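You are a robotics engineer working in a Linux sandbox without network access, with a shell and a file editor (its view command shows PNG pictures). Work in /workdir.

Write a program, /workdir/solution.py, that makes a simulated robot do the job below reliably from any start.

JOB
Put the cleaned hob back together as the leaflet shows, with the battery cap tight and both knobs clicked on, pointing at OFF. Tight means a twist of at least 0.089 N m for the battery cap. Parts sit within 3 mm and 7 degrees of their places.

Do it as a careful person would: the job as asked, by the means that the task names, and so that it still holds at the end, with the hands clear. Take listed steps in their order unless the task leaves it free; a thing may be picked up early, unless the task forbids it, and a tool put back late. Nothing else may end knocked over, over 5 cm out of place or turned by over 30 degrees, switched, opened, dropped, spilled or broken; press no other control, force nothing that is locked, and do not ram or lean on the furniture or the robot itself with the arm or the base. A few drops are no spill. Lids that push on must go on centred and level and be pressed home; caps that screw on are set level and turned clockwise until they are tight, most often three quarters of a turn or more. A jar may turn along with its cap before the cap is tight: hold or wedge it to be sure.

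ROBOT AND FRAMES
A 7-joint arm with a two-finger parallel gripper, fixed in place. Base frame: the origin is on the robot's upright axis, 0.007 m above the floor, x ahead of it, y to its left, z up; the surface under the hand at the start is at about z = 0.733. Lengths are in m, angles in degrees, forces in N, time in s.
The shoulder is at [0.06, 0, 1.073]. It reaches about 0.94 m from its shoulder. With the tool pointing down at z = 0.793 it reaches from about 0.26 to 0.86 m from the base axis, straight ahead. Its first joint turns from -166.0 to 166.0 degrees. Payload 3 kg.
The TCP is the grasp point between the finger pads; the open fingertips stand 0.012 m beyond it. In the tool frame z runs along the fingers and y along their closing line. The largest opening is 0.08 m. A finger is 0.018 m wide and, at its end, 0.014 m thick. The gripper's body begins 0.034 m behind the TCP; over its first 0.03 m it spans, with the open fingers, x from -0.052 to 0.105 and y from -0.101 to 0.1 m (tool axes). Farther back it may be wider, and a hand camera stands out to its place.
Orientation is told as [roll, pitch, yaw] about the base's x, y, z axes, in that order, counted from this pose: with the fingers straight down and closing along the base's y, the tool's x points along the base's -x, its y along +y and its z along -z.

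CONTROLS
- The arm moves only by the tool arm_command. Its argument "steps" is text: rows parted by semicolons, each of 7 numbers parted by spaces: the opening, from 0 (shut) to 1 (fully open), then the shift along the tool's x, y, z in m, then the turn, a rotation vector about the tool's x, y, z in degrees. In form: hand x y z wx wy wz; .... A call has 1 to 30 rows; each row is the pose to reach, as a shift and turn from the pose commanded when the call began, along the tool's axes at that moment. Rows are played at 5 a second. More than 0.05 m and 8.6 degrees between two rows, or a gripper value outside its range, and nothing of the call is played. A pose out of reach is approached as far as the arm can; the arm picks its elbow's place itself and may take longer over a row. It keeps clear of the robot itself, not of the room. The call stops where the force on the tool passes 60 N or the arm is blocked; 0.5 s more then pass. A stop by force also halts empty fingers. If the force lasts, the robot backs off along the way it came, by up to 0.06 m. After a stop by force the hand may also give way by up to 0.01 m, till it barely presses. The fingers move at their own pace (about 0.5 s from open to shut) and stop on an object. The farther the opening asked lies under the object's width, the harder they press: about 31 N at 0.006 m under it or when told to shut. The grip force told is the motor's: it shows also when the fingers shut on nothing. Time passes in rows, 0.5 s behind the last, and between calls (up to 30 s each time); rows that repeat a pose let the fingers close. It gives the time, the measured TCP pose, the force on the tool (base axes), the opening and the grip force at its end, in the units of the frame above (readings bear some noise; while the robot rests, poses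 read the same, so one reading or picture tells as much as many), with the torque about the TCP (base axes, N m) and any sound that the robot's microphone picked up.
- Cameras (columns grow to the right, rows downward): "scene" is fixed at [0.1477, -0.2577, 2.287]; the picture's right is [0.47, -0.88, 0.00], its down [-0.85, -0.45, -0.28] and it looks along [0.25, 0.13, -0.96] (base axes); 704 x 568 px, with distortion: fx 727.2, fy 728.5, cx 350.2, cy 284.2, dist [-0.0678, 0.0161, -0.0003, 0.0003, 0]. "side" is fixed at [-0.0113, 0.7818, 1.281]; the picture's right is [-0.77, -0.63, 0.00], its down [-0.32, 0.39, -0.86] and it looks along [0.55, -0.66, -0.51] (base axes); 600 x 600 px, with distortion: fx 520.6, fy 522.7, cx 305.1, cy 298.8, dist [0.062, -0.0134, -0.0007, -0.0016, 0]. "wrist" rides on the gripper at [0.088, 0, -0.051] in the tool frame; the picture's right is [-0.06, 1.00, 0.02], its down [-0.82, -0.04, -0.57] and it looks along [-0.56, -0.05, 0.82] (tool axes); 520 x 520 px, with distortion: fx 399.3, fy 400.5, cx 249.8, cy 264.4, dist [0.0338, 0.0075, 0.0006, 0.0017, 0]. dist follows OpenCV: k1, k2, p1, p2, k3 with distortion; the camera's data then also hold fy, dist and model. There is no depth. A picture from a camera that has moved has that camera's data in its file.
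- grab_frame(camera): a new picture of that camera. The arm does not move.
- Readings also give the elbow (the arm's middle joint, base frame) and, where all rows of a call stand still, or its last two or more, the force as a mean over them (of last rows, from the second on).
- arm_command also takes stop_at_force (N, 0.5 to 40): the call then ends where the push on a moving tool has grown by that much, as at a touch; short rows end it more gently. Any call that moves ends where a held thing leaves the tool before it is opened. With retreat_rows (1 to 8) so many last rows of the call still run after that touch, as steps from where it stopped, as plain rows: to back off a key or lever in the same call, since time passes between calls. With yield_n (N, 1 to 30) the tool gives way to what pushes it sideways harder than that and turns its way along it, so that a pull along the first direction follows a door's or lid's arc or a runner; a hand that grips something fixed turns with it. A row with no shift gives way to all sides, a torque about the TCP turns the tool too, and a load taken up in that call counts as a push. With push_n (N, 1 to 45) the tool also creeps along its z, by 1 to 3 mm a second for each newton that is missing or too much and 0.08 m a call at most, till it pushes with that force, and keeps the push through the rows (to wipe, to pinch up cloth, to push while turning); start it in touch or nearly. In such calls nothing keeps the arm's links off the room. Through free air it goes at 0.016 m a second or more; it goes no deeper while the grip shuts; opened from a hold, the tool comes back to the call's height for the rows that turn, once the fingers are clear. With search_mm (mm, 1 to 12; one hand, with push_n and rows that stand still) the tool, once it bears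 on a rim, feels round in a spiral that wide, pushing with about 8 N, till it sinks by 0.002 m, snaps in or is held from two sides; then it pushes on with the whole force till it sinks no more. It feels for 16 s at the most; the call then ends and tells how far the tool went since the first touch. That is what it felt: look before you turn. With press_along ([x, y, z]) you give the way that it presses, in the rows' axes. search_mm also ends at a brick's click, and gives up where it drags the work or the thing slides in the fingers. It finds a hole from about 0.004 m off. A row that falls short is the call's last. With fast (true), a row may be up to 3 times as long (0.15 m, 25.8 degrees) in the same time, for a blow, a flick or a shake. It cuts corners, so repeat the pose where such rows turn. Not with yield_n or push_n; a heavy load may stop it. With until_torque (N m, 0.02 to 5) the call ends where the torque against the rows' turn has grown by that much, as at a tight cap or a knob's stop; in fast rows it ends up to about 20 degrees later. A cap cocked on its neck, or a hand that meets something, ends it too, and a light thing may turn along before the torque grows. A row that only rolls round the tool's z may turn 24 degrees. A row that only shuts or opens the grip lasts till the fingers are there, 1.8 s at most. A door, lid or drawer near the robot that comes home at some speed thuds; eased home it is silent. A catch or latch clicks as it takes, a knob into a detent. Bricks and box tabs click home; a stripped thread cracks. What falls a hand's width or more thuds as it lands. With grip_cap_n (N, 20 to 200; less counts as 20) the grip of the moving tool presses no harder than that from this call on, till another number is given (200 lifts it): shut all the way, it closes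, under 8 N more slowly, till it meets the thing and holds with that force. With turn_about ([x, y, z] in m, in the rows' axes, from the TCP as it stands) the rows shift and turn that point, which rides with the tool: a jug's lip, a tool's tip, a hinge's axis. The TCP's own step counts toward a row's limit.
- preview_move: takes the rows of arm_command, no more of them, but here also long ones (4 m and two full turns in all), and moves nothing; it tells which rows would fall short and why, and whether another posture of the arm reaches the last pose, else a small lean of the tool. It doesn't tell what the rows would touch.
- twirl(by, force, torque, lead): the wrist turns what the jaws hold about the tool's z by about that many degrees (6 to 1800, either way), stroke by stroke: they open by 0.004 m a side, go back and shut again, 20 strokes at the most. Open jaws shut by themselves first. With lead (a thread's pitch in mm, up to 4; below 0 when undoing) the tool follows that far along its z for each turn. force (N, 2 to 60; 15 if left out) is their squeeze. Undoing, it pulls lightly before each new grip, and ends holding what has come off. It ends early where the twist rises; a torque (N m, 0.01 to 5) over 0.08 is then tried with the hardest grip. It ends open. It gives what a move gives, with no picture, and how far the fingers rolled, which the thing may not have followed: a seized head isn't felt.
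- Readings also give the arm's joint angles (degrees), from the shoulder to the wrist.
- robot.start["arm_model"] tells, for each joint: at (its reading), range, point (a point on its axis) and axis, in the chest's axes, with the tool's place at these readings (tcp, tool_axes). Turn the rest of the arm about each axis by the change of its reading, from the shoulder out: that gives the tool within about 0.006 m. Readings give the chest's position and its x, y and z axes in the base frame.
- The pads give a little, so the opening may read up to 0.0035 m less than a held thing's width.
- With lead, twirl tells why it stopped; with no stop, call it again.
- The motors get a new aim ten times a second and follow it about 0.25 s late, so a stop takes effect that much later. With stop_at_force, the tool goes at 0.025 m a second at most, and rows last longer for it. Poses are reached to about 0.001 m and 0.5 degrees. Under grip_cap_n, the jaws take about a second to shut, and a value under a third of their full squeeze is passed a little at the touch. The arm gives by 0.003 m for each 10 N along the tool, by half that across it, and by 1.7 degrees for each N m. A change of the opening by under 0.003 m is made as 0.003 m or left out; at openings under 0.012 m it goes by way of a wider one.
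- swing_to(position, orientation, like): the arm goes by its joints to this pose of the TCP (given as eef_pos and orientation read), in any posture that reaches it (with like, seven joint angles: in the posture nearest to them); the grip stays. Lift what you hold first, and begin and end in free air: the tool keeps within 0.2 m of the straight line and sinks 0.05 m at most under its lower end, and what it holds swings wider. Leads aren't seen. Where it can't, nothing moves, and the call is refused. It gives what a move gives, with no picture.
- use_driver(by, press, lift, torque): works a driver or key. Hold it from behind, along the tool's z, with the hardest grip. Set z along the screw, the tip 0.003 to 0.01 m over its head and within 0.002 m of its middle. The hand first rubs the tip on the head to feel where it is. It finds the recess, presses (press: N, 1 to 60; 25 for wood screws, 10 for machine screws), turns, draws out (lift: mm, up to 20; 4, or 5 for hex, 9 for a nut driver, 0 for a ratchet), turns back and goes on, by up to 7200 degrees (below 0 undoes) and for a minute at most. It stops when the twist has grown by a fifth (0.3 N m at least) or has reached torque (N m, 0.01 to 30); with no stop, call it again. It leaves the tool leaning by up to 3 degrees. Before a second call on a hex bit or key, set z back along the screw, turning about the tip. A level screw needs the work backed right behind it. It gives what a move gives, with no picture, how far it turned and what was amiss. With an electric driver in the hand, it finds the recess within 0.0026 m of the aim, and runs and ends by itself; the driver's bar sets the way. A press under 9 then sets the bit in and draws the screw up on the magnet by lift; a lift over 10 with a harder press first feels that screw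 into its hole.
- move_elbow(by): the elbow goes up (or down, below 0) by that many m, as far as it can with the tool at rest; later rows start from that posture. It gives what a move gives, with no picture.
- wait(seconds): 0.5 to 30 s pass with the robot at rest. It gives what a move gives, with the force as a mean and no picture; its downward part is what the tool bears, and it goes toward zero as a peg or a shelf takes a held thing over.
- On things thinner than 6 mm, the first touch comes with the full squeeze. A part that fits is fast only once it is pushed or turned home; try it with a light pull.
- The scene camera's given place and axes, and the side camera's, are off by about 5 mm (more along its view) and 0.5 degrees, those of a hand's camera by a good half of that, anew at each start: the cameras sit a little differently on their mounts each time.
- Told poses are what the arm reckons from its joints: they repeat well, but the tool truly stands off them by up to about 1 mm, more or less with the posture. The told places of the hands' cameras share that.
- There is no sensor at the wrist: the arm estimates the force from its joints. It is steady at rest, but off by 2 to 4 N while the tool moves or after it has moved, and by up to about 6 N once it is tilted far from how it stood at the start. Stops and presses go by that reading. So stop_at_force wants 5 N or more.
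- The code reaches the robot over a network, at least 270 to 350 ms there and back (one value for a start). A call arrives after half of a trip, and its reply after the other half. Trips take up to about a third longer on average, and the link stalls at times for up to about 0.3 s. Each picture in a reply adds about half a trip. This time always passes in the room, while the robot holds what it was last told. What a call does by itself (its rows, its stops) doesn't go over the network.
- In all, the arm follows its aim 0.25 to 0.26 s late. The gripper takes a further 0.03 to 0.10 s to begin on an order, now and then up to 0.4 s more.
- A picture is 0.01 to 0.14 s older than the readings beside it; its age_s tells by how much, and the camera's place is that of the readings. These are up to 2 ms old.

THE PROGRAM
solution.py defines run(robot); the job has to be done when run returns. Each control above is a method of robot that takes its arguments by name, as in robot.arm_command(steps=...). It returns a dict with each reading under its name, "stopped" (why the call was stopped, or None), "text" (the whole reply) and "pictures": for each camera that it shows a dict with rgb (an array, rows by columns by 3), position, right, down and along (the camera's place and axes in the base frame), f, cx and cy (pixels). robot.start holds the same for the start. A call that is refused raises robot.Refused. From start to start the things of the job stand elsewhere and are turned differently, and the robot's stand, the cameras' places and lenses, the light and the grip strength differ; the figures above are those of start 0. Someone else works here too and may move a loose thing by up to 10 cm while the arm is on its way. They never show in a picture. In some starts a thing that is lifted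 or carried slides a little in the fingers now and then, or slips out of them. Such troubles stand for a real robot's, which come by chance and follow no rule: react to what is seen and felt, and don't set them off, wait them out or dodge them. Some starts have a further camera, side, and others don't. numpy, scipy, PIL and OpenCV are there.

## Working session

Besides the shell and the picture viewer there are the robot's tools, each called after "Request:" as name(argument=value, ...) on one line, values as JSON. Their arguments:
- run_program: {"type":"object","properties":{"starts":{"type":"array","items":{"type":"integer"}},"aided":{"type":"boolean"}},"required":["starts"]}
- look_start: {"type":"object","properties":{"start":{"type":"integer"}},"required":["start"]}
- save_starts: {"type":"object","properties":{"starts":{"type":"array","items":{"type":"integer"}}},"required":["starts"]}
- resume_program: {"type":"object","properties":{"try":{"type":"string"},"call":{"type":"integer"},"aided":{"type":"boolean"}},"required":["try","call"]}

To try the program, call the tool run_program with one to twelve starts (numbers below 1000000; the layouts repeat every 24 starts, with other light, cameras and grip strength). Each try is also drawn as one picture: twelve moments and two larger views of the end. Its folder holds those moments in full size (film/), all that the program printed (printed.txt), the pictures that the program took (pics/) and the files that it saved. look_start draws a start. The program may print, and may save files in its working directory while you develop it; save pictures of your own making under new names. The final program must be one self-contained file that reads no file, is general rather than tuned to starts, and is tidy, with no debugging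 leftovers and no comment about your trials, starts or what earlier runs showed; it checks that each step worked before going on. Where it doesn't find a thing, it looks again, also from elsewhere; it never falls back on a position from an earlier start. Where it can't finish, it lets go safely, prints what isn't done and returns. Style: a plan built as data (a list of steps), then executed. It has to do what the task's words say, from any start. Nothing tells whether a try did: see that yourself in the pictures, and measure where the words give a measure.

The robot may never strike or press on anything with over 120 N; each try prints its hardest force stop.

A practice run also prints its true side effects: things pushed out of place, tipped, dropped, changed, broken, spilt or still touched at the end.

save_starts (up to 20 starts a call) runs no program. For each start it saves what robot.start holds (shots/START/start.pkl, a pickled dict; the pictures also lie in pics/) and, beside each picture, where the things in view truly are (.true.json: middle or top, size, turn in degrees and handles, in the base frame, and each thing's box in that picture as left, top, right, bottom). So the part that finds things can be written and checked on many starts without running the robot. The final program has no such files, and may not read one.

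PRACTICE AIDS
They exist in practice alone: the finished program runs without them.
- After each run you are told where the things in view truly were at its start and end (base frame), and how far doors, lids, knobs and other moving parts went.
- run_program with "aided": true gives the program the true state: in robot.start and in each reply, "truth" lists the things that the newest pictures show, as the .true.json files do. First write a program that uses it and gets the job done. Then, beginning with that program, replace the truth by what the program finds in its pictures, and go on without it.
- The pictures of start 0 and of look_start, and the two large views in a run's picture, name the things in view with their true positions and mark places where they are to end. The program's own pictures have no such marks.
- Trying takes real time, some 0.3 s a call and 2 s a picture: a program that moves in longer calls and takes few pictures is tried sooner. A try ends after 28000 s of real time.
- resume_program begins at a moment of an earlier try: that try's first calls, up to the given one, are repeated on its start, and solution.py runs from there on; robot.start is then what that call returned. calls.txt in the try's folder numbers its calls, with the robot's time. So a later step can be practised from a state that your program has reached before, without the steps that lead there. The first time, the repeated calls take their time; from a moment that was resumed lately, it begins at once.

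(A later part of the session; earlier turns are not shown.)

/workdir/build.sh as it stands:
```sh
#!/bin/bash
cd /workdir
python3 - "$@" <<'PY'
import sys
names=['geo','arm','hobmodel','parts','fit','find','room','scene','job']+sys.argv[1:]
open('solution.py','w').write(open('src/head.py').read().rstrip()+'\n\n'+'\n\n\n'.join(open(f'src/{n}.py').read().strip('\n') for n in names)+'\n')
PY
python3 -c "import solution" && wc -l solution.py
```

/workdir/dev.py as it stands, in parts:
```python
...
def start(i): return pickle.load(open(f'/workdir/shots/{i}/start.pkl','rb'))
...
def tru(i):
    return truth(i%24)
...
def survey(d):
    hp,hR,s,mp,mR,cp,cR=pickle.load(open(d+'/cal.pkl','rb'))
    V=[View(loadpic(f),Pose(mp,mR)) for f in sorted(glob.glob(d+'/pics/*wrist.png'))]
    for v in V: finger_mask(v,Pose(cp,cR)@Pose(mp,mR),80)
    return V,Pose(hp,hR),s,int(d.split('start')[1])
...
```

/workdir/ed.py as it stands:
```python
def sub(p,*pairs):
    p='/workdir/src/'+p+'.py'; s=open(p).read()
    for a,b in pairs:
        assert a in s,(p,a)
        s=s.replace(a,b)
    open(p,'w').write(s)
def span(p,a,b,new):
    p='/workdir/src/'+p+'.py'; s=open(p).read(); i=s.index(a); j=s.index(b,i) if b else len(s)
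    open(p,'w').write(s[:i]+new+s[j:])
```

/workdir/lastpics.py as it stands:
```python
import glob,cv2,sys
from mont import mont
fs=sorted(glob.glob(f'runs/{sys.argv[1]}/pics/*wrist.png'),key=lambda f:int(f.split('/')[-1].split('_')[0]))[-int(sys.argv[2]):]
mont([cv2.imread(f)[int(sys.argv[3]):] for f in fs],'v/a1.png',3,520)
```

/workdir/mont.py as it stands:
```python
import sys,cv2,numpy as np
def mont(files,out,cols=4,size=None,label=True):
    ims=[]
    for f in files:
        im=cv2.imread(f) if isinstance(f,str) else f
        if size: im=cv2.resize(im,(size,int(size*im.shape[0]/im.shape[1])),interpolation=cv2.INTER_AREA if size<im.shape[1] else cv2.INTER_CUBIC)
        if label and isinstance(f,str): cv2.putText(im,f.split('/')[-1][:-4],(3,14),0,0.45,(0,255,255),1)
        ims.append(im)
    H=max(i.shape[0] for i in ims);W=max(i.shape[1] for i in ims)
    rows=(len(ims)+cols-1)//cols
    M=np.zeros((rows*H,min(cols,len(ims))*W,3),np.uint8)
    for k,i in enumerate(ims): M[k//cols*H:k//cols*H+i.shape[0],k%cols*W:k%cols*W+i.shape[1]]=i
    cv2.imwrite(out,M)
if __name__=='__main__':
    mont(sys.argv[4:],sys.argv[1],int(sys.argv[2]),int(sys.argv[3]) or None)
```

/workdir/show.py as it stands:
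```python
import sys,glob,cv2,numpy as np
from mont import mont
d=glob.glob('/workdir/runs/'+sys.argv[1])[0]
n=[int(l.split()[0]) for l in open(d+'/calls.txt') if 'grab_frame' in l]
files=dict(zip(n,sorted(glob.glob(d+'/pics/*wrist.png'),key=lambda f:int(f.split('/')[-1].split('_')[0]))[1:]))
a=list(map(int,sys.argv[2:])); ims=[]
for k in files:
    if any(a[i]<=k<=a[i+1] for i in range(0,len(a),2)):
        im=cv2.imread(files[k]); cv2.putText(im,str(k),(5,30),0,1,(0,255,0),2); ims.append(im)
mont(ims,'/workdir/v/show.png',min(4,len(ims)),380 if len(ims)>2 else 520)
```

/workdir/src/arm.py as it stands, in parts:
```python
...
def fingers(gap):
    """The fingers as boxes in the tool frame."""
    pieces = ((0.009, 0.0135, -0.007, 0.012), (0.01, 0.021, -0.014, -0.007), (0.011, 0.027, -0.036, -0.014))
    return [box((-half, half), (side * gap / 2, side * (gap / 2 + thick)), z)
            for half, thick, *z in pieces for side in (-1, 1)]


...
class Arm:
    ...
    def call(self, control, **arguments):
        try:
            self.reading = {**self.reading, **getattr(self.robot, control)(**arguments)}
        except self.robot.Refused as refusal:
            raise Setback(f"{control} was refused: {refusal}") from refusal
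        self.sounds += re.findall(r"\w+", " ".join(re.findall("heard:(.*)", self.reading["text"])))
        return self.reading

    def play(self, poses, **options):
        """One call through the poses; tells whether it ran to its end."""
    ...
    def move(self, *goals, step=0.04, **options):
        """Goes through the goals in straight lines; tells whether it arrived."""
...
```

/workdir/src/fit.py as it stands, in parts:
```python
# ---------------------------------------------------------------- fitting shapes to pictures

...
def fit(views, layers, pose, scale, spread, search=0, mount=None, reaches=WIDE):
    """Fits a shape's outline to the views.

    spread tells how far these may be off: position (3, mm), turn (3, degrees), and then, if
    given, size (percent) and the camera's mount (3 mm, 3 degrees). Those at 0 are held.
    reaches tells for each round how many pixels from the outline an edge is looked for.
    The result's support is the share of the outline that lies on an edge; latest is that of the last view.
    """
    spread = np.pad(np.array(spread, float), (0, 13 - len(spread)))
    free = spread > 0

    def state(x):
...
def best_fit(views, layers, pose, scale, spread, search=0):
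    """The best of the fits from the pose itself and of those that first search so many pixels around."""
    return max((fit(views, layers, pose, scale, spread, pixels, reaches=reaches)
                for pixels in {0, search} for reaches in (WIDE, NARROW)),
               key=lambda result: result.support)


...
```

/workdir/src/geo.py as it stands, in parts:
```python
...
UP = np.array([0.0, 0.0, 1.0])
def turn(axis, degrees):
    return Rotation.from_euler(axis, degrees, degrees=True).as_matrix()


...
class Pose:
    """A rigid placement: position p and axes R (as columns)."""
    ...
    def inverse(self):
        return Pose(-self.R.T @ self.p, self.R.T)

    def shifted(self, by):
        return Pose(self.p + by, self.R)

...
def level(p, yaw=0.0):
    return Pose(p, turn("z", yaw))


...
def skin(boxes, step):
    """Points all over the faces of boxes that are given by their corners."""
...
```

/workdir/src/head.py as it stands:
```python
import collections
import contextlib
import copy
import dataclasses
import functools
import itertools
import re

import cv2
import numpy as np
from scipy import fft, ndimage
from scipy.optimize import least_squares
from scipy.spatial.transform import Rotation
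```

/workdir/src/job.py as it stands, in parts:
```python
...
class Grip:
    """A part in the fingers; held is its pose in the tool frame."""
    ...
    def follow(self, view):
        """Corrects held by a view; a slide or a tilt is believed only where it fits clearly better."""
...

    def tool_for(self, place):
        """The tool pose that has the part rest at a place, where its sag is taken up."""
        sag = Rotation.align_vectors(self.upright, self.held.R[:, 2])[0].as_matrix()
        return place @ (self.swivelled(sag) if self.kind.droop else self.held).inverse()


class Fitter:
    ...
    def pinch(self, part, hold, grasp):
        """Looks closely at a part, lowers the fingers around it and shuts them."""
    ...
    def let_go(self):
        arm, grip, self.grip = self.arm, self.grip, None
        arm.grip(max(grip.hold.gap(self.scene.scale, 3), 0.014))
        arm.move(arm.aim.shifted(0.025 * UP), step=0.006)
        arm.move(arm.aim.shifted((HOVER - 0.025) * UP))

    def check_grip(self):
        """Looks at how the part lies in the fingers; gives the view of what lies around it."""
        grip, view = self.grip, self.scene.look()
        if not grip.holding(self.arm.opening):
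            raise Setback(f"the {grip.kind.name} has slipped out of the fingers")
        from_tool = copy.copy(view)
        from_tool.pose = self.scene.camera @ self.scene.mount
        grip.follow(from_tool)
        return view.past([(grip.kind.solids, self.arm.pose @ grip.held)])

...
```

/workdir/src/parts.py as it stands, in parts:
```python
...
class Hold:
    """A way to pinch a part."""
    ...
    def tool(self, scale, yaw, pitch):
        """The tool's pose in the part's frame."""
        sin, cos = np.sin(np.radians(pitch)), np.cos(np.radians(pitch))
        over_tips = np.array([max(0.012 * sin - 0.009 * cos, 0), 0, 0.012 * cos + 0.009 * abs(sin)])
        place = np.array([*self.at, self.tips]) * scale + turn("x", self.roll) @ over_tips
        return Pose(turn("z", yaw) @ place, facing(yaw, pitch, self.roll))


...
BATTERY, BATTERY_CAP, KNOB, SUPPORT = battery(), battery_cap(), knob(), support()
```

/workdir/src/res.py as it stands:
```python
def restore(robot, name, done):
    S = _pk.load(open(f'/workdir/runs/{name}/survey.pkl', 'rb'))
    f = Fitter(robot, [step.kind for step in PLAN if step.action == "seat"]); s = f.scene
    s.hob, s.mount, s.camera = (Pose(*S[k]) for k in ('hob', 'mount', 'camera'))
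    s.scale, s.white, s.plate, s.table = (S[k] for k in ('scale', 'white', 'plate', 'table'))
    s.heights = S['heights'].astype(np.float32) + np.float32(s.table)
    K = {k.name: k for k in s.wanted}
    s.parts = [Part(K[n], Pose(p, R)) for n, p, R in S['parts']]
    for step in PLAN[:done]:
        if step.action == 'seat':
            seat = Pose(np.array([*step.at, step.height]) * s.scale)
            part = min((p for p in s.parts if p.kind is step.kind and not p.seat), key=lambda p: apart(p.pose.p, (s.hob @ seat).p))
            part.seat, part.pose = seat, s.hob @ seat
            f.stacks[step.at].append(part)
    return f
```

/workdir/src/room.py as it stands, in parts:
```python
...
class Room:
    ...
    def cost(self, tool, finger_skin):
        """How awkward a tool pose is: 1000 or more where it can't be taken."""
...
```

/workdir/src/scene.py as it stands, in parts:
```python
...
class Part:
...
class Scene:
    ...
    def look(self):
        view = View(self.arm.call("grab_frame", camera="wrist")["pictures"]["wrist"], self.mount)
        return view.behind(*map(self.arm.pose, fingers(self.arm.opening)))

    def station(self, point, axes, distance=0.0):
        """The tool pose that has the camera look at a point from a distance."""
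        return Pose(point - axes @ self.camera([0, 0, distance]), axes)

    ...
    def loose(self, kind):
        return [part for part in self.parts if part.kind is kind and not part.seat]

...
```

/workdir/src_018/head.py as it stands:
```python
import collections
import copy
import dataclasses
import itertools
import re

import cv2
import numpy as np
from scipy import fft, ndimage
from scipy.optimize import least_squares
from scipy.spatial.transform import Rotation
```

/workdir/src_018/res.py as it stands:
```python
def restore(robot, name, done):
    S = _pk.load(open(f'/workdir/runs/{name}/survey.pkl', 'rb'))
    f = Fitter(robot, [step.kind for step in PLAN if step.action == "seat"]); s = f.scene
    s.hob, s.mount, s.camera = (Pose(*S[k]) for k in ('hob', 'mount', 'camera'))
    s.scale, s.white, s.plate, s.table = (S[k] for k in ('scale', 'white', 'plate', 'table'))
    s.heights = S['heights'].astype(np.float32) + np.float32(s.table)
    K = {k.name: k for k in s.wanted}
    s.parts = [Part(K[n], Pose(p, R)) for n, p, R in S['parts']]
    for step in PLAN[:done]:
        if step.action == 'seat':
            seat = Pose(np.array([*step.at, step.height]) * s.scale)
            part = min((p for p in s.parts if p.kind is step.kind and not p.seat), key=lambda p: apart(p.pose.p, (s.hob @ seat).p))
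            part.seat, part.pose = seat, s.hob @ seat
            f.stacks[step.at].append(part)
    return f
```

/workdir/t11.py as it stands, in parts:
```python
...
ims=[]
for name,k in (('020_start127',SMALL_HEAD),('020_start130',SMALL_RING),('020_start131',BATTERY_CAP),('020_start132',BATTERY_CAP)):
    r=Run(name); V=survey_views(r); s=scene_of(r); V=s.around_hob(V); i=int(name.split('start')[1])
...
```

```bash
cd /workdir
python3 - <<'E'
from ed import *
sub('job',('''    def tool_for(self, place):''','''    def clings(self, view, opening):
        """Whether a view shows the part on one of the opened fingers."""
        aside = np.array([0, (opening - self.hold.width * self.scale) / 2, 0])
        return any(best_fit([view], self.kind.layers, self.held.shifted(side * aside), self.scale,
                            [1.5, 1, 1.5, 3, 3]).support > 0.65 for side in (-1, 1))

    def tool_for(self, place):'''),
('''        from_tool = copy.copy(view)
        from_tool.pose = self.scene.camera @ self.scene.mount
        grip.follow(from_tool)
''','''        grip.follow(self.scene.from_tool(view))
'''))
sub('scene',('''    def station(self''','''    def from_tool(self, view):
        """The view with its camera told in the tool frame."""
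        view = copy.copy(view)
        view.pose = self.camera @ self.mount
        return view

    def station(self'''))
E
cat > src/x3.py <<'E'
def run(robot):
    x = robot.start['eef_pos']
    name = min(('020_start130', '020_start131'), key=lambda n: np.linalg.norm(np.subtract(__import__('json').load(open(f'/workdir/runs/{n}/pics/000_scene.json'))['position'], robot.start['pictures']['scene']['position'])))
    f = restore(robot, name, 0); s, arm = f.scene, f.arm
    part = Part(BATTERY_CAP, level([0.2598, 0.5848, s.table] if '131' in name else [0.5247, 0.3662, s.table])); s.parts.append(part)
    for hold, cap in ((BATTERY_CAP.holds[0], 200), (BATTERY_CAP.holds[1], 200), (BATTERY_CAP.holds[0], 20)):
        out = []
        for k in range(3):
            try:
                part = s.loose(BATTERY_CAP)[0]
                room = s.room(part); tips = skin(fingers(0.04), 0.003)
                yaw = min(range(0, 360, 10), key=lambda y: room.cost(part.pose @ hold.tool(s.scale, y, 0), tips) + room.cost(part.pose @ hold.tool(s.scale, y + 30, 0), tips))
                f.pinch(part, hold, hold.tool(s.scale, yaw, 0)); break
            except Setback as e: pass
        grip, low = f.grip, arm.aim
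        for k in range(14):
            arm.gap = 0; arm.play([arm.aim] * 5, grip_cap_n=cap); o = arm.opening
            arm.move(low.shifted(0.004 * UP), low.shifted(0.0003 * UP), step=0.0006)
            arm.grip(0.0365); o2 = arm.opening
            arm.move(low.shifted(0.012 * UP), step=0.004)
            c = grip.clings(s.from_tool(s.look()), arm.opening); out.append(f'{o*1e3:.1f}/{o2*1e3:.0f}' + '*' * c)
            low = Pose(low.p, turn('z', 2.2) @ low.R); arm.move(low, step=0.003)
        f.let_go()
        print(hold.tips, cap, ' '.join(out))
E
./build.sh dbg res x3
```

```text
1788 solution.py
```

Request:
run_program(starts=[130,131])

```text
start 130: the program crashed; ended at 216 s after 112 calls; force stops 0; side effects: hob battery cap is still touched; picture: runs/024_start130/film.png
truly, at the start (base frame, m): demonstration hob middle [0.467, -0.057, 0.792], turned -92.0 degrees; wide-holed drip bowl middle [0.638, 0.27, 0.75], turned -165.0 degrees; large burner head middle [0.642, -0.555, 0.753], turned -138.0 degrees; large flame ring middle [0.698, -0.283, 0.749], turned -170.0 degrees; large burner cap middle [0.727, 0.047, 0.751], turned -167.0 degrees; pan support middle [0.399, 0.279, 0.773], turned -93.0 degrees; narrow-holed drip bowl middle [0.612, -0.401, 0.75], turned -75.0 degrees; small burner head middle [0.616, 0.544, 0.753], turned -9.0 degrees; small flame ring middle [0.678, -0.124, 0.749], turned 120.0 degrees; small burner cap middle [0.831, -0.389, 0.751], turned 80.0 degrees; pan support middle [0.43, -0.405, 0.773], turned -95.0 degrees; spark battery middle [0.298, -0.419, 0.769], turned 61.0 degrees; gas knob middle [0.41, 0.507, 0.756], turned -109.0 degrees; gas knob middle [0.467, -0.63, 0.756], turned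 -143.0 degrees; battery cap middle [0.524, 0.364, 0.755], turned -72.0 degrees
truly, at the end (base frame, m): demonstration hob middle [0.467, -0.057, 0.792], turned -92.0 degrees; wide-holed drip bowl middle [0.638, 0.27, 0.75], turned -165.0 degrees; large burner head middle [0.642, -0.555, 0.753], turned -138.0 degrees; large flame ring middle [0.698, -0.283, 0.749], turned -170.0 degrees; large burner cap middle [0.727, 0.047, 0.751], turned -167.0 degrees; pan support middle [0.399, 0.279, 0.773], turned -93.0 degrees; narrow-holed drip bowl middle [0.612, -0.401, 0.75], turned -75.0 degrees; small burner head middle [0.616, 0.544, 0.753], turned -9.0 degrees; small flame ring middle [0.678, -0.124, 0.749], turned 120.0 degrees; small burner cap middle [0.831, -0.389, 0.751], turned 80.0 degrees; pan support middle [0.43, -0.405, 0.773], turned -95.0 degrees; spark battery middle [0.298, -0.419, 0.769], turned 61.0 degrees; gas knob middle [0.41, 0.507, 0.756], turned -109.0 degrees; gas knob middle [0.467, -0.63, 0.756], turned -143.0 degrees; battery cap middle [0.587, 0.372, 0.977], turned -42.0 degrees; soda crystals box middle [0.951, 0.281, 0.809], turned -50.0 degrees
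3 200 29.5/36 29.1/37 29.8/37 29.5/36* 29.5/36* 29.5/36* 29.5/36* 29.5/36* 29.5/36* 29.5/36* 29.5/36* 29.5/36* 29.5/36* 29.5/36*
Traceback (most recent call last):
  File "solution.py", line 1774, in run
    part = s.loose(BATTERY_CAP)[0]
           ~~~~~~~~~~~~~~~~~~~~^^^
IndexError: list index out of range

start 131: the program ran to its end; ended at 518 s after 292 calls; force stops 0; side effects: none; picture: runs/024_start131/film.png
truly, at the start (base frame, m): demonstration hob middle [0.438, 0.101, 0.798], turned -91.0 degrees; wide-holed drip bowl middle [0.667, -0.211, 0.757], turned -108.0 degrees; large burner head middle [0.692, -0.044, 0.759], turned -41.0 degrees; large flame ring middle [0.784, -0.2, 0.756], turned -116.0 degrees; large burner cap middle [0.638, 0.139, 0.757], turned -135.0 degrees; pan support middle [0.343, 0.452, 0.779], turned -85.0 degrees; narrow-holed drip bowl middle [0.587, 0.458, 0.757], turned -95.0 degrees; small burner head middle [0.725, -0.34, 0.759], turned -169.0 degrees; small flame ring middle [0.747, 0.422, 0.756], turned 99.0 degrees; small burner cap middle [0.403, 0.592, 0.757], turned 158.0 degrees; pan support middle [0.369, -0.333, 0.779], turned -170.0 degrees; spark battery middle [0.346, -0.479, 0.775], turned 10.0 degrees; gas knob middle [0.584, -0.478, 0.763], turned -154.0 degrees; gas knob middle [0.895, -0.147, 0.763], turned 126.0 degrees; battery cap middle [0.259, 0.585, 0.762], turned 105.0 degrees
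truly, at the end (base frame, m): demonstration hob middle [0.438, 0.101, 0.798], turned -91.0 degrees; wide-holed drip bowl middle [0.667, -0.211, 0.757], turned -108.0 degrees; large burner head middle [0.692, -0.044, 0.759], turned -41.0 degrees; large flame ring middle [0.784, -0.2, 0.756], turned -116.0 degrees; large burner cap middle [0.638, 0.139, 0.757], turned -135.0 degrees; pan support middle [0.343, 0.452, 0.779], turned -85.0 degrees; narrow-holed drip bowl middle [0.587, 0.458, 0.757], turned -95.0 degrees; small burner head middle [0.725, -0.34, 0.759], turned -169.0 degrees; small flame ring middle [0.747, 0.422, 0.756], turned 99.0 degrees; small burner cap middle [0.403, 0.592, 0.757], turned 158.0 degrees; pan support middle [0.369, -0.333, 0.779], turned -170.0 degrees; spark battery middle [0.346, -0.479, 0.775], turned 10.0 degrees; gas knob middle [0.584, -0.478, 0.763], turned -154.0 degrees; gas knob middle [0.895, -0.147, 0.763], turned 126.0 degrees; battery cap middle [0.262, 0.585, 0.762], turned 104.0 degrees
3 200 29.9/36 29.9/37 29.6/37 29.2/36 29.2/36 29.2/36 29.6/36 29.6/37 29.9/37 29.9/37 30.6/36 29.9/36 29.9/37 29.9/37
9 200 28.9/36 28.9/37 28.9/37 28.6/37 28.6/37 28.6/37 28.6/37 28.9/37 28.9/36 29.2/36 29.2/36 29.2/36 29.2/36 28.9/36
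3 20 29.9/37 29.6/37 29.2/36 29.2/36 29.2/36 29.6/36 29.6/37 29.9/37 29.9/37 30.3/36 30.3/36 30.3/36 30.3/36 29.9/36
```

```bash
cd /workdir && cat runs/024*/printed.txt
```

```text
3 200 29.5/36 29.1/37 29.8/37 29.5/36* 29.5/36* 29.5/36* 29.5/36* 29.5/36* 29.5/36* 29.5/36* 29.5/36* 29.5/36* 29.5/36* 29.5/36*
Traceback (most recent call last):
  File "solution.py", line 1774, in run
    part = s.loose(BATTERY_CAP)[0]
           ~~~~~~~~~~~~~~~~~~~~^^^
IndexError: list index out of range
3 200 29.9/36 29.9/37 29.6/37 29.2/36 29.2/36 29.2/36 29.6/36 29.6/37 29.9/37 29.9/37 30.6/36 29.9/36 29.9/37 29.9/37
9 200 28.9/36 28.9/37 28.9/37 28.6/37 28.6/37 28.6/37 28.6/37 28.9/37 28.9/36 29.2/36 29.2/36 29.2/36 29.2/36 28.9/36
3 20 29.9/37 29.6/37 29.2/36 29.2/36 29.2/36 29.6/36 29.6/37 29.9/37 29.9/37 30.3/36 30.3/36 30.3/36 30.3/36 29.9/36
```

```bash
cd /workdir && grep -E '^\[(3[0-9]|4[0-2])\]' runs/024_start130/log.txt | cut -c1-130; cat > src/x3.py <<'E'
def run(robot):
    f = restore(robot, '020_start130', 0); s, arm = f.scene, f.arm
    hold = BATTERY_CAP.holds[0]
    low = arm.aim
    part = Part(BATTERY_CAP, level([*low.p[:2], s.table])); s.parts.append(part)
    grip = Grip(part, hold, arm.pose, s.scale)
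    arm.grip(0.0365); arm.grip(0.0365)
    def test(name):
        arm.move(low.shifted(0.012 * UP), step=0.004)
        c = grip.clings(s.from_tool(s.look()), arm.opening); print(name, c); arm.move(low, step=0.003); return c
    test('nothing')
    arm.move(low.shifted(-0.002 * UP), step=0.0005, stop_at_force=7)
    test('down')
    for a in (8, 16):
        T = Pose((0, 0, 0.012))
        arm.move(*[low @ T @ Pose(R=turn('y', b)) @ T.inverse() for b in (a / 2, a, a / 2, 0)], step=0.002)
        test(('pitch', a))
E
./build.sh dbg res x3
```

```text
[30]    . arm_command {'grip_cap_n': 200} 57.3 [0.5241, 0.3651, 0.7585] [0.1, 0.1, -173.6] F [-1.0, -0.1, -0.1] M 0.04 o 0.0295 J 
[31]    . arm_command  61.0 [0.5243, 0.365, 0.7588] [0.1, 0.1, -173.6] F [-1.0, -2.1, -0.9] M 0.05 o 0.0295 J [35, 38, 2, 116, -4,
[32]    . arm_command  62.2 [0.5242, 0.3654, 0.7591] [0.0, -0.2, -173.2] F [-0.8, -1.2, 0.0] M 0.08 o 0.0363 J [35, 38, 3, 116, -4
[33]    . arm_command  63.7 [0.5247, 0.3644, 0.7705] [0.0, -0.2, -173.2] F [-0.1, -0.9, 0.0] M -0.14 o 0.0363 J [35, 36, 3, 116, -
[35]    . arm_command  66.0 [0.5245, 0.3657, 0.7589] [0.0, -0.2, -171.2] F [0.3, 0.3, 1.5] M 0.17 o 0.0363 J [34, 38, 4, 116, -5, 
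[36]    . arm_command {'grip_cap_n': 200} 68.0 [0.5245, 0.3656, 0.759] [0.0, -0.2, -171.2] F [0.3, 0.4, 1.5] M 0.17 o 0.0295 J [34
[37]    . arm_command  71.7 [0.524, 0.365, 0.7587] [0.0, -0.2, -171.2] F [0.9, -2.2, 1.7] M 0.19 o 0.0295 J [34, 38, 4, 116, -5, 2
[38]    . arm_command  73.0 [0.5241, 0.3648, 0.7587] [0.1, 0.1, -171.2] F [1.2, -2.3, 1.1] M 0.12 o 0.0363 J [35, 38, 3, 116, -5, 
[39]    . arm_command  74.4 [0.524, 0.3648, 0.7704] [0.1, 0.1, -171.2] F [-0.2, -1.8, 0.4] M -0.04 o 0.0363 J [34, 36, 4, 117, -5,
[41]    . arm_command  76.8 [0.5245, 0.3648, 0.7585] [0.1, 0.2, -169.2] F [1.2, -1.5, 0.1] M 0.23 o 0.0363 J [34, 38, 4, 116, -6, 
[42]    . arm_command {'grip_cap_n': 200} 78.8 [0.5243, 0.3648, 0.7585] [0.1, 0.2, -169.2] F [1.1, -1.5, 0.2] M 0.23 o 0.0295 J [3
1781 solution.py
```

Request:
resume_program(try="024_start130", call=37)

```text
start 130: the program ran to its end; ended at 97 s after 18 calls; force stops 0; side effects: hob battery cap is still touched; picture: runs/025_start130/film.png
truly, at the start (base frame, m): demonstration hob middle [0.467, -0.057, 0.792], turned -92.0 degrees; wide-holed drip bowl middle [0.638, 0.27, 0.75], turned -165.0 degrees; large burner head middle [0.642, -0.555, 0.753], turned -138.0 degrees; large flame ring middle [0.698, -0.283, 0.749], turned -170.0 degrees; large burner cap middle [0.727, 0.047, 0.751], turned -167.0 degrees; pan support middle [0.399, 0.279, 0.773], turned -93.0 degrees; narrow-holed drip bowl middle [0.612, -0.401, 0.75], turned -75.0 degrees; small burner head middle [0.616, 0.544, 0.753], turned -9.0 degrees; small flame ring middle [0.678, -0.124, 0.749], turned 120.0 degrees; small burner cap middle [0.831, -0.389, 0.751], turned 80.0 degrees; pan support middle [0.43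, -0.405, 0.773], turned -95.0 degrees; spark battery middle [0.298, -0.419, 0.769], turned 61.0 degrees; gas knob middle [0.41, 0.507, 0.756], turned -109.0 degrees; gas knob middle [0.467, -0.63, 0.756], turned -143.0 degrees; battery cap middle [0.524, 0.364, 0.755], turned -72.0 degrees
truly, at the end (base frame, m): demonstration hob middle [0.467, -0.057, 0.792], turned -92.0 degrees; wide-holed drip bowl middle [0.638, 0.27, 0.75], turned -165.0 degrees; large burner head middle [0.642, -0.555, 0.753], turned -138.0 degrees; large flame ring middle [0.698, -0.283, 0.749], turned -170.0 degrees; large burner cap middle [0.727, 0.047, 0.751], turned -167.0 degrees; pan support middle [0.399, 0.279, 0.773], turned -93.0 degrees; narrow-holed drip bowl middle [0.612, -0.401, 0.75], turned -75.0 degrees; small burner head middle [0.616, 0.544, 0.753], turned -9.0 degrees; small flame ring middle [0.678, -0.124, 0.749], turned 120.0 degrees; small burner cap middle [0.831, -0.389, 0.751], turned 80.0 degrees; pan support middle [0.43, -0.405, 0.773], turned -95.0 degrees; spark battery middle [0.298, -0.419, 0.769], turned 61.0 degrees; gas knob middle [0.41, 0.507, 0.756], turned -109.0 degrees; gas knob middle [0.467, -0.63, 0.756], turned -143.0 degrees; battery cap middle [0.525, 0.361, 0.756], turned -71.0 degrees; soda crystals box middle [0.951, 0.281, 0.809], turned -50.0 degrees
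nothing True
down True
('pitch', 8) True
('pitch', 16) True
```

```bash
cd /workdir && python3 - <<'E'
from dev import *
import json
json.dump({str(i):[t['centre'][:2] for t in tru(i) if t['name']=='battery cap'][0] for i in range(24)},open('v/caps.json','w'))
E
cat >> src/res.py <<'E'
def which(robot, prefix):
    import glob, json
    return min((d.split('/')[-2] for d in glob.glob(f'/workdir/runs/{prefix}*/survey.pkl')), key=lambda n: np.linalg.norm(np.subtract(json.load(open(f'/workdir/runs/{n}/pics/000_scene.json'))['position'], robot.start['pictures']['scene']['position'])))
E
cat > src/x3.py <<'E'
def run(robot):
    import json
    name = which(robot, '020'); i = int(name.split('start')[1])
    f = restore(robot, name, 0); s, arm = f.scene, f.arm
    s.parts = [p for p in s.parts if p.kind is not BATTERY_CAP] + [Part(BATTERY_CAP, level([*json.load(open('/workdir/v/caps.json'))[str(i % 24)], s.table]))]
    rng = np.random.default_rng(0); H = BATTERY_CAP.holds; w = 30 * s.scale
    for label, hold, cap, shut in (('cap20', H[0], 20, 0), ('w-3', H[0], 200, w - 0.003), ('high', H[1], 200, 0), ('base', H[0], 200, 0)):
        for k in range(3):
            try:
                part = s.loose(BATTERY_CAP)[0]
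                room = s.room(part); tips = skin(fingers(0.04), 0.003)
                yaw = min(range(0, 360, 10), key=lambda y: sum(room.cost(part.pose @ hold.tool(s.scale, y + d, 0), tips) for d in (-15, 15)))
                arm.play([arm.aim], grip_cap_n=20)
                f.pinch(part, hold, hold.tool(s.scale, yaw, 0)); break
            except Setback as e: pass
        grip, low = f.grip, arm.aim
        arm.grip(w + 0.01)
        for k in range(15):
            rows, a = [], 0
            for j in range(3):
                a = rng.uniform(-7.5, 7.5); x, y = rng.uniform(-0.0007, 0.0007, 2)
                rows += [f'{g / 0.08:.4f} {x:.4f} {y:.4f} 0 0 0 {a * m:.2f}' for g, m in [(w + 0.01, 1), (w + 0.01, 2)] + [(shut, 2)] * 4 + [(w + 0.01, 2)] * 2 + [(w + 0.01, 1)]] + [f'{(w + 0.01) / 0.08:.4f} 0 0 0 0 0 0']
            arm.call('arm_command', steps=';'.join(rows), grip_cap_n=cap)
            if k % 3 == 2:
                arm.move(low.shifted(0.012 * UP), step=0.004)
                if grip.clings(s.from_tool(s.look()), arm.opening):
                    return print(label, 'CLINGS by', 3 * k + 3)
                arm.move(low, step=0.003)
        f.let_go()
        print(label, 'ok')
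E
./build.sh dbg res x3
```

```text
1797 solution.py
```

Request:
run_program(starts=[126,129,130,131,132])

```text
start 126: the program crashed; ended at 508 s after 129 calls; force stops 0; side effects: the hand isn't clear of hob battery cap; picture: runs/026_start126/film.png
truly, at the start (base frame, m): demonstration hob middle [0.407, 0.091, 0.782], turned -84.0 degrees; wide-holed drip bowl middle [0.586, -0.24, 0.742], turned -75.0 degrees; large burner head middle [0.654, 0.571, 0.745], turned 116.0 degrees; large flame ring middle [0.646, -0.375, 0.741], turned 112.0 degrees; large burner cap middle [0.8, 0.43, 0.743], turned -102.0 degrees; pan support middle [0.365, 0.457, 0.764], turned -88.0 degrees; narrow-holed drip bowl middle [0.551, 0.465, 0.742], turned -93.0 degrees; small burner head middle [0.762, -0.264, 0.745], turned -174.0 degrees; small flame ring middle [0.648, -0.016, 0.741], turned 165.0 degrees; small burner cap middle [0.722, 0.539, 0.743], turned -25.0 degrees; pan support middle [0.413, -0.263, 0.764], turned 180.0 degrees; spark battery middle [0.424, -0.441, 0.76], turned -28.0 degrees; gas knob middle [0.439, 0.601, 0.748], turned 141.0 degrees; gas knob middle [0.514, -0.378, 0.748], turned 74.0 degrees; battery cap middle [0.503, 0.642, 0.747], turned 50.0 degrees
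truly, at the end (base frame, m): demonstration hob middle [0.407, 0.091, 0.782], turned -84.0 degrees; wide-holed drip bowl middle [0.586, -0.24, 0.742], turned -75.0 degrees; large burner head middle [0.654, 0.571, 0.745], turned 116.0 degrees; large flame ring middle [0.646, -0.375, 0.741], turned 112.0 degrees; large burner cap middle [0.8, 0.43, 0.743], turned -102.0 degrees; pan support middle [0.363, 0.457, 0.764], turned -87.0 degrees; narrow-holed drip bowl middle [0.55, 0.465, 0.742], turned -92.0 degrees; small burner head middle [0.762, -0.264, 0.745], turned -174.0 degrees; small flame ring middle [0.648, -0.016, 0.741], turned 165.0 degrees; small burner cap middle [0.722, 0.539, 0.743], turned -25.0 degrees; pan support middle [0.413, -0.263, 0.764], turned 180.0 degrees; spark battery middle [0.424, -0.441, 0.76], turned -28.0 degrees; gas knob middle [0.439, 0.601, 0.748], turned 141.0 degrees; gas knob middle [0.514, -0.378, 0.748], turned 74.0 degrees; battery cap middle [0.47, 0.508, 0.747], turned 72.0 degrees; soda crystals box middle [0.894, 0.456, 0.804], turned -117.0 degrees
cap20 ok
w-3 ok
Traceback (most recent call last):
  File "solution.py", line 1793, in run
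    if grip.clings(s.from_tool(s.look()), arm.opening):
       ^^^^^^^^^^^
AttributeError: 'NoneType' object has no attribute 'clings'

start 129: the program ran to its end; ended at 125 s after 30 calls; force stops 0; side effects: hob battery cap is still touched; picture: runs/026_start129/film.png
truly, at the start (base frame, m): demonstration hob middle [0.421, -0.035, 0.792], turned -104.0 degrees; wide-holed drip bowl middle [0.594, 0.326, 0.751], turned -173.0 degrees; large burner head middle [0.64, -0.229, 0.753], turned -25.0 degrees; large flame ring middle [0.725, 0.38, 0.75], turned -154.0 degrees; large burner cap middle [0.712, -0.457, 0.751], turned -66.0 degrees; pan support middle [0.375, 0.316, 0.773], turned -97.0 degrees; narrow-holed drip bowl middle [0.551, -0.409, 0.751], turned -79.0 degrees; small burner head middle [0.724, -0.366, 0.753], turned -172.0 degrees; small flame ring middle [0.586, 0.547, 0.75], turned 120.0 degrees; small burner cap middle [0.769, 0.257, 0.751], turned 67.0 degrees; pan support middle [0.338, -0.362, 0.773], turned -101.0 degrees; spark battery middle [0.296, -0.486, 0.769], turned -132.0 degrees; gas knob middle [0.543, -0.542, 0.757], turned 179.0 degrees; gas knob middle [0.478, 0.473, 0.757], turned -177.0 degrees; battery cap middle [0.383, 0.491, 0.756], turned -61.0 degrees
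truly, at the end (base frame, m): demonstration hob middle [0.421, -0.035, 0.792], turned -104.0 degrees; wide-holed drip bowl middle [0.594, 0.326, 0.751], turned -173.0 degrees; large burner head middle [0.64, -0.229, 0.753], turned -25.0 degrees; large flame ring middle [0.725, 0.38, 0.75], turned -154.0 degrees; large burner cap middle [0.712, -0.457, 0.751], turned -66.0 degrees; pan support middle [0.375, 0.316, 0.773], turned -97.0 degrees; narrow-holed drip bowl middle [0.551, -0.409, 0.751], turned -79.0 degrees; small burner head middle [0.724, -0.366, 0.753], turned -172.0 degrees; small flame ring middle [0.586, 0.547, 0.75], turned 120.0 degrees; small burner cap middle [0.769, 0.257, 0.751], turned 67.0 degrees; pan support middle [0.338, -0.362, 0.773], turned -101.0 degrees; spark battery middle [0.296, -0.486, 0.769], turned -132.0 degrees; gas knob middle [0.543, -0.542, 0.757], turned 179.0 degrees; gas knob middle [0.478, 0.473, 0.757], turned -177.0 degrees; battery cap middle [0.38, 0.487, 0.768], turned -65.0 degrees
cap20 CLINGS by 27

start 130: the program ran to its end; ended at 130 s after 30 calls; force stops 0; side effects: hob battery cap is still touched; picture: runs/026_start130/film.png
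truly, at the start (base frame, m): demonstration hob middle [0.467, -0.057, 0.792], turned -92.0 degrees; wide-holed drip bowl middle [0.638, 0.27, 0.75], turned -165.0 degrees; large burner head middle [0.642, -0.555, 0.753], turned -138.0 degrees; large flame ring middle [0.698, -0.283, 0.749], turned -170.0 degrees; large burner cap middle [0.727, 0.047, 0.751], turned -167.0 degrees; pan support middle [0.399, 0.279, 0.773], turned -93.0 degrees; narrow-holed drip bowl middle [0.612, -0.401, 0.75], turned -75.0 degrees; small burner head middle [0.616, 0.544, 0.753], turned -9.0 degrees; small flame ring middle [0.678, -0.124, 0.749], turned 120.0 degrees; small burner cap middle [0.831, -0.389, 0.751], turned 80.0 degrees; pan support middle [0.43, -0.405, 0.773], turned -95.0 degrees; spark battery middle [0.298, -0.419, 0.769], turned 61.0 degrees; gas knob middle [0.41, 0.507, 0.756], turned -109.0 degrees; gas knob middle [0.467, -0.63, 0.756], turned -143.0 degrees; battery cap middle [0.524, 0.364, 0.755], turned -72.0 degrees
truly, at the end (base frame, m): demonstration hob middle [0.467, -0.057, 0.792], turned -92.0 degrees; wide-holed drip bowl middle [0.638, 0.27, 0.75], turned -165.0 degrees; large burner head middle [0.642, -0.555, 0.753], turned -138.0 degrees; large flame ring middle [0.698, -0.283, 0.749], turned -170.0 degrees; large burner cap middle [0.727, 0.047, 0.751], turned -167.0 degrees; pan support middle [0.399, 0.279, 0.773], turned -93.0 degrees; narrow-holed drip bowl middle [0.612, -0.401, 0.75], turned -75.0 degrees; small burner head middle [0.616, 0.544, 0.753], turned -9.0 degrees; small flame ring middle [0.678, -0.124, 0.749], turned 120.0 degrees; small burner cap middle [0.831, -0.389, 0.751], turned 80.0 degrees; pan support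 middle [0.43, -0.405, 0.773], turned -95.0 degrees; spark battery middle [0.298, -0.419, 0.769], turned 61.0 degrees; gas knob middle [0.41, 0.507, 0.756], turned -109.0 degrees; gas knob middle [0.467, -0.63, 0.756], turned -143.0 degrees; battery cap middle [0.526, 0.36, 0.769], turned -73.0 degrees; soda crystals box middle [0.951, 0.281, 0.809], turned -50.0 degrees
cap20 CLINGS by 27

start 131: the program ran to its end; ended at 58 s after 18 calls; force stops 0; side effects: hob battery cap is still touched; picture: runs/026_start131/film.png
truly, at the start (base frame, m): demonstration hob middle [0.438, 0.101, 0.798], turned -91.0 degrees; wide-holed drip bowl middle [0.667, -0.211, 0.757], turned -108.0 degrees; large burner head middle [0.692, -0.044, 0.759], turned -41.0 degrees; large flame ring middle [0.784, -0.2, 0.756], turned -116.0 degrees; large burner cap middle [0.638, 0.139, 0.757], turned -135.0 degrees; pan support middle [0.343, 0.452, 0.779], turned -85.0 degrees; narrow-holed drip bowl middle [0.587, 0.458, 0.757], turned -95.0 degrees; small burner head middle [0.725, -0.34, 0.759], turned -169.0 degrees; small flame ring middle [0.747, 0.422, 0.756], turned 99.0 degrees; small burner cap middle [0.403, 0.592, 0.757], turned 158.0 degrees; pan support middle [0.369, -0.333, 0.779], turned -170.0 degrees; spark battery middle [0.346, -0.479, 0.775], turned 10.0 degrees; gas knob middle [0.584, -0.478, 0.763], turned -154.0 degrees; gas knob middle [0.895, -0.147, 0.763], turned 126.0 degrees; battery cap middle [0.259, 0.585, 0.762], turned 105.0 degrees
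truly, at the end (base frame, m): demonstration hob middle [0.438, 0.101, 0.798], turned -91.0 degrees; wide-holed drip bowl middle [0.667, -0.211, 0.757], turned -108.0 degrees; large burner head middle [0.692, -0.044, 0.759], turned -41.0 degrees; large flame ring middle [0.784, -0.2, 0.756], turned -116.0 degrees; large burner cap middle [0.638, 0.139, 0.757], turned -135.0 degrees; pan support middle [0.343, 0.452, 0.779], turned -85.0 degrees; narrow-holed drip bowl middle [0.587, 0.458, 0.757], turned -95.0 degrees; small burner head middle [0.725, -0.34, 0.759], turned -169.0 degrees; small flame ring middle [0.747, 0.422, 0.756], turned 99.0 degrees; small burner cap middle [0.403, 0.592, 0.757], turned 158.0 degrees; pan support middle [0.369, -0.333, 0.779], turned -170.0 degrees; spark battery middle [0.346, -0.479, 0.775], turned 10.0 degrees; gas knob middle [0.584, -0.478, 0.763], turned -154.0 degrees; gas knob middle [0.895, -0.147, 0.763], turned 126.0 degrees; battery cap middle [0.254, 0.583, 0.774], turned 116.0 degrees
cap20 CLINGS by 9

start 132: the program ran to its end; ended at 480 s after 113 calls; force stops 0; side effects: hob battery cap is still touched; picture: runs/026_start132/film.png
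truly, at the start (base frame, m): demonstration hob middle [0.464, 0.075, 0.796], turned -103.0 degrees; wide-holed drip bowl middle [0.578, 0.433, 0.756], turned -118.0 degrees; large burner head middle [0.723, 0.171, 0.759], turned -153.0 degrees; large flame ring middle [0.65, 0.629, 0.755], turned 151.0 degrees; large burner cap middle [0.728, 0.006, 0.757], turned 167.0 degrees; pan support middle [0.401, 0.46, 0.778], turned -106.0 degrees; narrow-holed drip bowl middle [0.821, -0.266, 0.756], turned -106.0 degrees; small burner head middle [0.674, 0.555, 0.759], turned -159.0 degrees; small flame ring middle [0.657, -0.417, 0.755], turned 17.0 degrees; small burner cap middle [0.563, -0.339, 0.757], turned 172.0 degrees; pan support middle [0.398, -0.3, 0.778], turned -87.0 degrees; spark battery middle [0.497, -0.409, 0.774], turned -52.0 degrees; gas knob middle [0.368, 0.598, 0.762], turned -54.0 degrees; gas knob middle [0.555, 0.549, 0.762], turned 30.0 degrees; battery cap middle [0.774, -0.101, 0.761], turned 47.0 degrees
truly, at the end (base frame, m): demonstration hob middle [0.464, 0.075, 0.796], turned -103.0 degrees; wide-holed drip bowl middle [0.578, 0.433, 0.756], turned -118.0 degrees; large burner head middle [0.723, 0.171, 0.759], turned -153.0 degrees; large flame ring middle [0.65, 0.629, 0.755], turned 151.0 degrees; large burner cap middle [0.728, 0.006, 0.757], turned 167.0 degrees; pan support middle [0.401, 0.46, 0.778], turned -106.0 degrees; narrow-holed drip bowl middle [0.821, -0.266, 0.756], turned -106.0 degrees; small burner head middle [0.674, 0.555, 0.759], turned -159.0 degrees; small flame ring middle [0.657, -0.417, 0.755], turned 17.0 degrees; small burner cap middle [0.563, -0.339, 0.757], turned 172.0 degrees; pan support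 middle [0.398, -0.3, 0.778], turned -87.0 degrees; spark battery middle [0.497, -0.409, 0.774], turned -52.0 degrees; gas knob middle [0.368, 0.598, 0.762], turned -54.0 degrees; gas knob middle [0.555, 0.549, 0.762], turned 30.0 degrees; battery cap middle [0.781, -0.105, 0.773], turned 43.0 degrees; brass polish tin middle [0.976, -0.234, 0.798], turned -41.0 degrees
cap20 ok
w-3 ok
high CLINGS by 18
```

```bash
cd /workdir && cat > src/x3.py <<'E'
def run(robot):
    f = restore(robot, '020_start131', 10); s, arm = f.scene, f.arm
    arm.grip(0)
    arm.play([arm.aim @ level((0, 0, 0), 6 * max(k, 0)) for k in range(-3, 11)], push_n=5, until_torque=0.4)
    arm.aim = arm.pose
    s.look()
    arm.grip(0.0361); s.look()
    arm.grip(0.045); s.look()
    arm.grip(0.06); s.look()
    arm.move(arm.aim.shifted(0.025 * UP), step=0.006); s.look()
E
./build.sh dbg res x3
```

```text
1777 solution.py
```

Request:
resume_program(try="020_start131", call=402)

```text
start 131: the program ran to its end; ended at 879 s after 12 calls; force stops 1, the hardest at 74 N; side effects: hob battery cap is still touched; picture: runs/027_start131/film.png
truly, at the start (base frame, m): demonstration hob middle [0.438, 0.101, 0.798], turned -91.0 degrees; wide-holed drip bowl middle [0.667, -0.211, 0.757], turned -108.0 degrees; large burner head middle [0.692, -0.044, 0.759], turned -41.0 degrees; large flame ring middle [0.784, -0.2, 0.756], turned -116.0 degrees; large burner cap middle [0.638, 0.139, 0.757], turned -135.0 degrees; pan support middle [0.343, 0.452, 0.779], turned -85.0 degrees; narrow-holed drip bowl middle [0.587, 0.458, 0.757], turned -95.0 degrees; small burner head middle [0.725, -0.34, 0.759], turned -169.0 degrees; small flame ring middle [0.747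, 0.422, 0.756], turned 99.0 degrees; small burner cap middle [0.403, 0.592, 0.757], turned 158.0 degrees; pan support middle [0.369, -0.333, 0.779], turned -170.0 degrees; spark battery middle [0.346, -0.479, 0.775], turned 10.0 degrees; gas knob middle [0.584, -0.478, 0.763], turned -154.0 degrees; gas knob middle [0.895, -0.147, 0.763], turned 126.0 degrees; battery cap middle [0.259, 0.585, 0.762], turned 105.0 degrees
truly, at the end (base frame, m): demonstration hob middle [0.447, 0.095, 0.807], turned -89.0 degrees; wide-holed drip bowl middle [0.488, 0.201, 0.832], turned -46.0 degrees; large burner head middle [0.487, 0.202, 0.841], turned -89.0 degrees; large flame ring middle [0.489, 0.202, 0.851], turned -130.0 degrees; large burner cap middle [0.49, 0.203, 0.859], turned 137.0 degrees; pan support middle [0.343, 0.452, 0.779], turned -85.0 degrees; narrow-holed drip bowl middle [0.491, -0.009, 0.832], turned -144.0 degrees; small burner head middle [0.492, -0.009, 0.841], turned -89.0 degrees; small flame ring middle [0.493, -0.008, 0.851], turned 145.0 degrees; small burner cap middle [0.493, -0.009, 0.859], turned 99.0 degrees; pan support middle [0.369, -0.333, 0.779], turned -170.0 degrees; spark battery middle [0.34, 0.093, 0.83], turned 87.0 degrees; gas knob middle [0.584, -0.478, 0.763], turned -154.0 degrees; gas knob middle [0.895, -0.147, 0.763], turned 126.0 degrees; battery cap middle [0.342, 0.093, 0.853], turned 59.0 degrees
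```

```bash
cd /workdir && d=$(ls runs | tail -1); python3 lastpics.py $d 6 260; cut -c1-190 runs/$d/log.txt
```

```text
[2]    . arm_command  863.0 [0.3285, 0.1032, 0.8428] [-0.4, 0.0, 63.4] F [0.3, 0.7, -0.9] M 0.17 o 0.0292 J [62, -15, -54, 174, -41, 19, -15]
[3]    . arm_command {'push_n': 5, 'until_torque': 0.4} 864.3 [0.3285, 0.1028, 0.8394] [0.0, 0.4, 63.5] F [0.2, -0.6, -0.8] M 0.16 o 0.0292 J [63, -14, -55, 174, -39, 19, -16]
[3]   ! ['stopped in row 3: the force on the tool passed its limit at 74 N (the '] 
[5]    . arm_command  870.7 [0.3284, 0.1028, 0.8394] [0.0, 0.3, 63.5] F [-0.8, 0.7, 0.5] M 0.14 o 0.0292 J [63, -14, -55, 174, -39, 19, -16]
[7]    . arm_command  873.2 [0.323, 0.1048, 0.8389] [-1.3, 0.4, 63.6] F [-9.6, 3.7, 2.5] M 0.02 o 0.0442 J [61, -14, -52, 174, -43, 18, -13]
[9]    . arm_command  875.8 [0.319, 0.1059, 0.8388] [-1.5, 0.4, 63.7] F [-14.1, 4.1, 2.0] M 0.03 o 0.0585 J [60, -14, -51, 175, -44, 18, -11]
[11]    . arm_command  878.1 [0.3277, 0.1007, 0.8548] [1.4, 1.3, 63.6] F [5.4, 1.0, -33.9] M 0.07 o 0.0605 J [62, -21, -54, 173, -40, 27, -17]
```

View /workdir/v/a1.png

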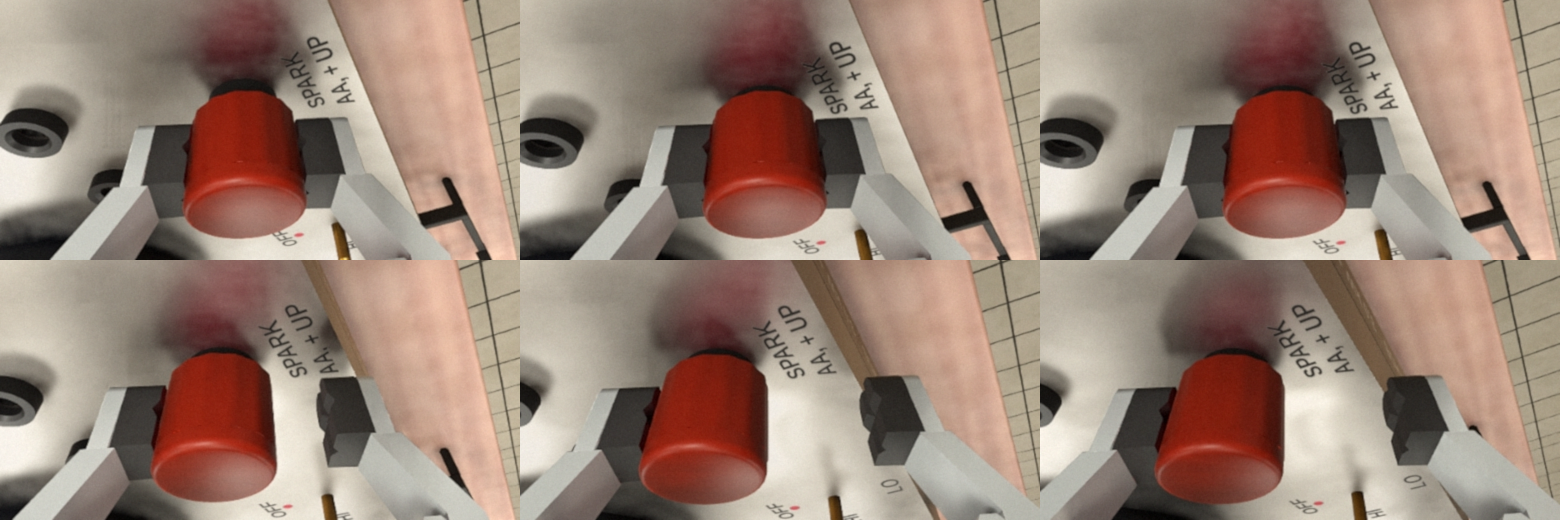

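```bash
cd /workdir && python3 - <<'E'
s=open('src/x3.py').read()
open('src/x3.py','w').write('''def run(robot):
    import json
    name = which(robot, '020'); i = int(name.split('start')[1])
    f = restore(robot, name, 0); s, arm = f.scene, f.arm
    s.parts = [p for p in s.parts if p.kind is not BATTERY_CAP] + [Part(BATTERY_CAP, level([*json.load(open('/workdir/v/caps.json'))[str(i % 24)], s.table]))]
    rng = np.random.default_rng(0); w = 30 * s.scale
    for label, hold, pitch in [('off', Hold(30, 3, at=(4.5, 0)), 0), ('p20', Hold(30, 3), 20)] * 2 + [('off p20', Hold(30, 3, at=(4.5, 0)), 20), ('p10', Hold(30, 3), 10)]:
        for k in range(3):
            try:
                part = s.loose(BATTERY_CAP)[0]
                room = s.room(part); tips = skin(fingers(0.04), 0.003)
                yaw = min(range(0, 360, 10), key=lambda y: sum(room.cost(part.pose @ hold.tool(s.scale, y + d, pitch), tips) for d in (-15, 15)))
                f.pinch(part, hold, hold.tool(s.scale, yaw, pitch)); break
            except Setback as e: pass
        grip, low = f.grip, arm.aim
        arm.grip(w + 0.01)
        for k in range(15):
            rows = []
            for j in range(3):
                a = rng.uniform(-7.5, 7.5); x, y = rng.uniform(-0.0007, 0.0007, 2)
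                for g, m in [(w + 0.01, 1), (w + 0.01, 2)] + [(0, 2)] * 4 + [(w + 0.01, 2)] * 2 + [(w + 0.01, 1), (w + 0.01, 0)]:
                    c = grip.held @ level((x * (m > 0), y * (m > 0), 0), a * m) @ grip.held.inverse()
                    rows.append(' '.join('%.5f' % v for v in (g / 0.08, *c.p, *Rotation.from_matrix(c.R).as_rotvec(degrees=True))))
            arm.call('arm_command', steps=';'.join(rows))
            if k % 5 == 4:
                arm.move(low.shifted(0.012 * UP), step=0.004)
                if grip.clings(s.from_tool(s.look()), arm.opening):
                    return print(label, 'CLINGS by', 3 * k + 3)
                arm.move(low, step=0.003)
        f.let_go()
        print(label, 'ok')
''')
E
./build.sh dbg res x3; grep 'INSPECT battery' runs/020_start134/log.txt runs/020_start136/log.txt
```

```text
1798 solution.py
runs/020_start134/log.txt:[259] INSPECT battery True [ 0.2 -0.2  0. ] [ 0.  -0.6 -0. ]
runs/020_start134/log.txt:[283] INSPECT battery cap True [ 0.  -0.   0.1] [-0.1  0.4 -0.2]
runs/020_start136/log.txt:[259] INSPECT battery True [ 0.1 -0.   0.2] [ 0.2 -0.4 -0. ]
runs/020_start136/log.txt:[282] INSPECT battery cap True [-0.2 -0.1 -0. ] [-0.4  0.3 -0. ]
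runs/020_start136/log.txt:[301] INSPECT battery cap True [-0.2  0.1 -0.7] [ 0.5 -0.1 -0.1]
```

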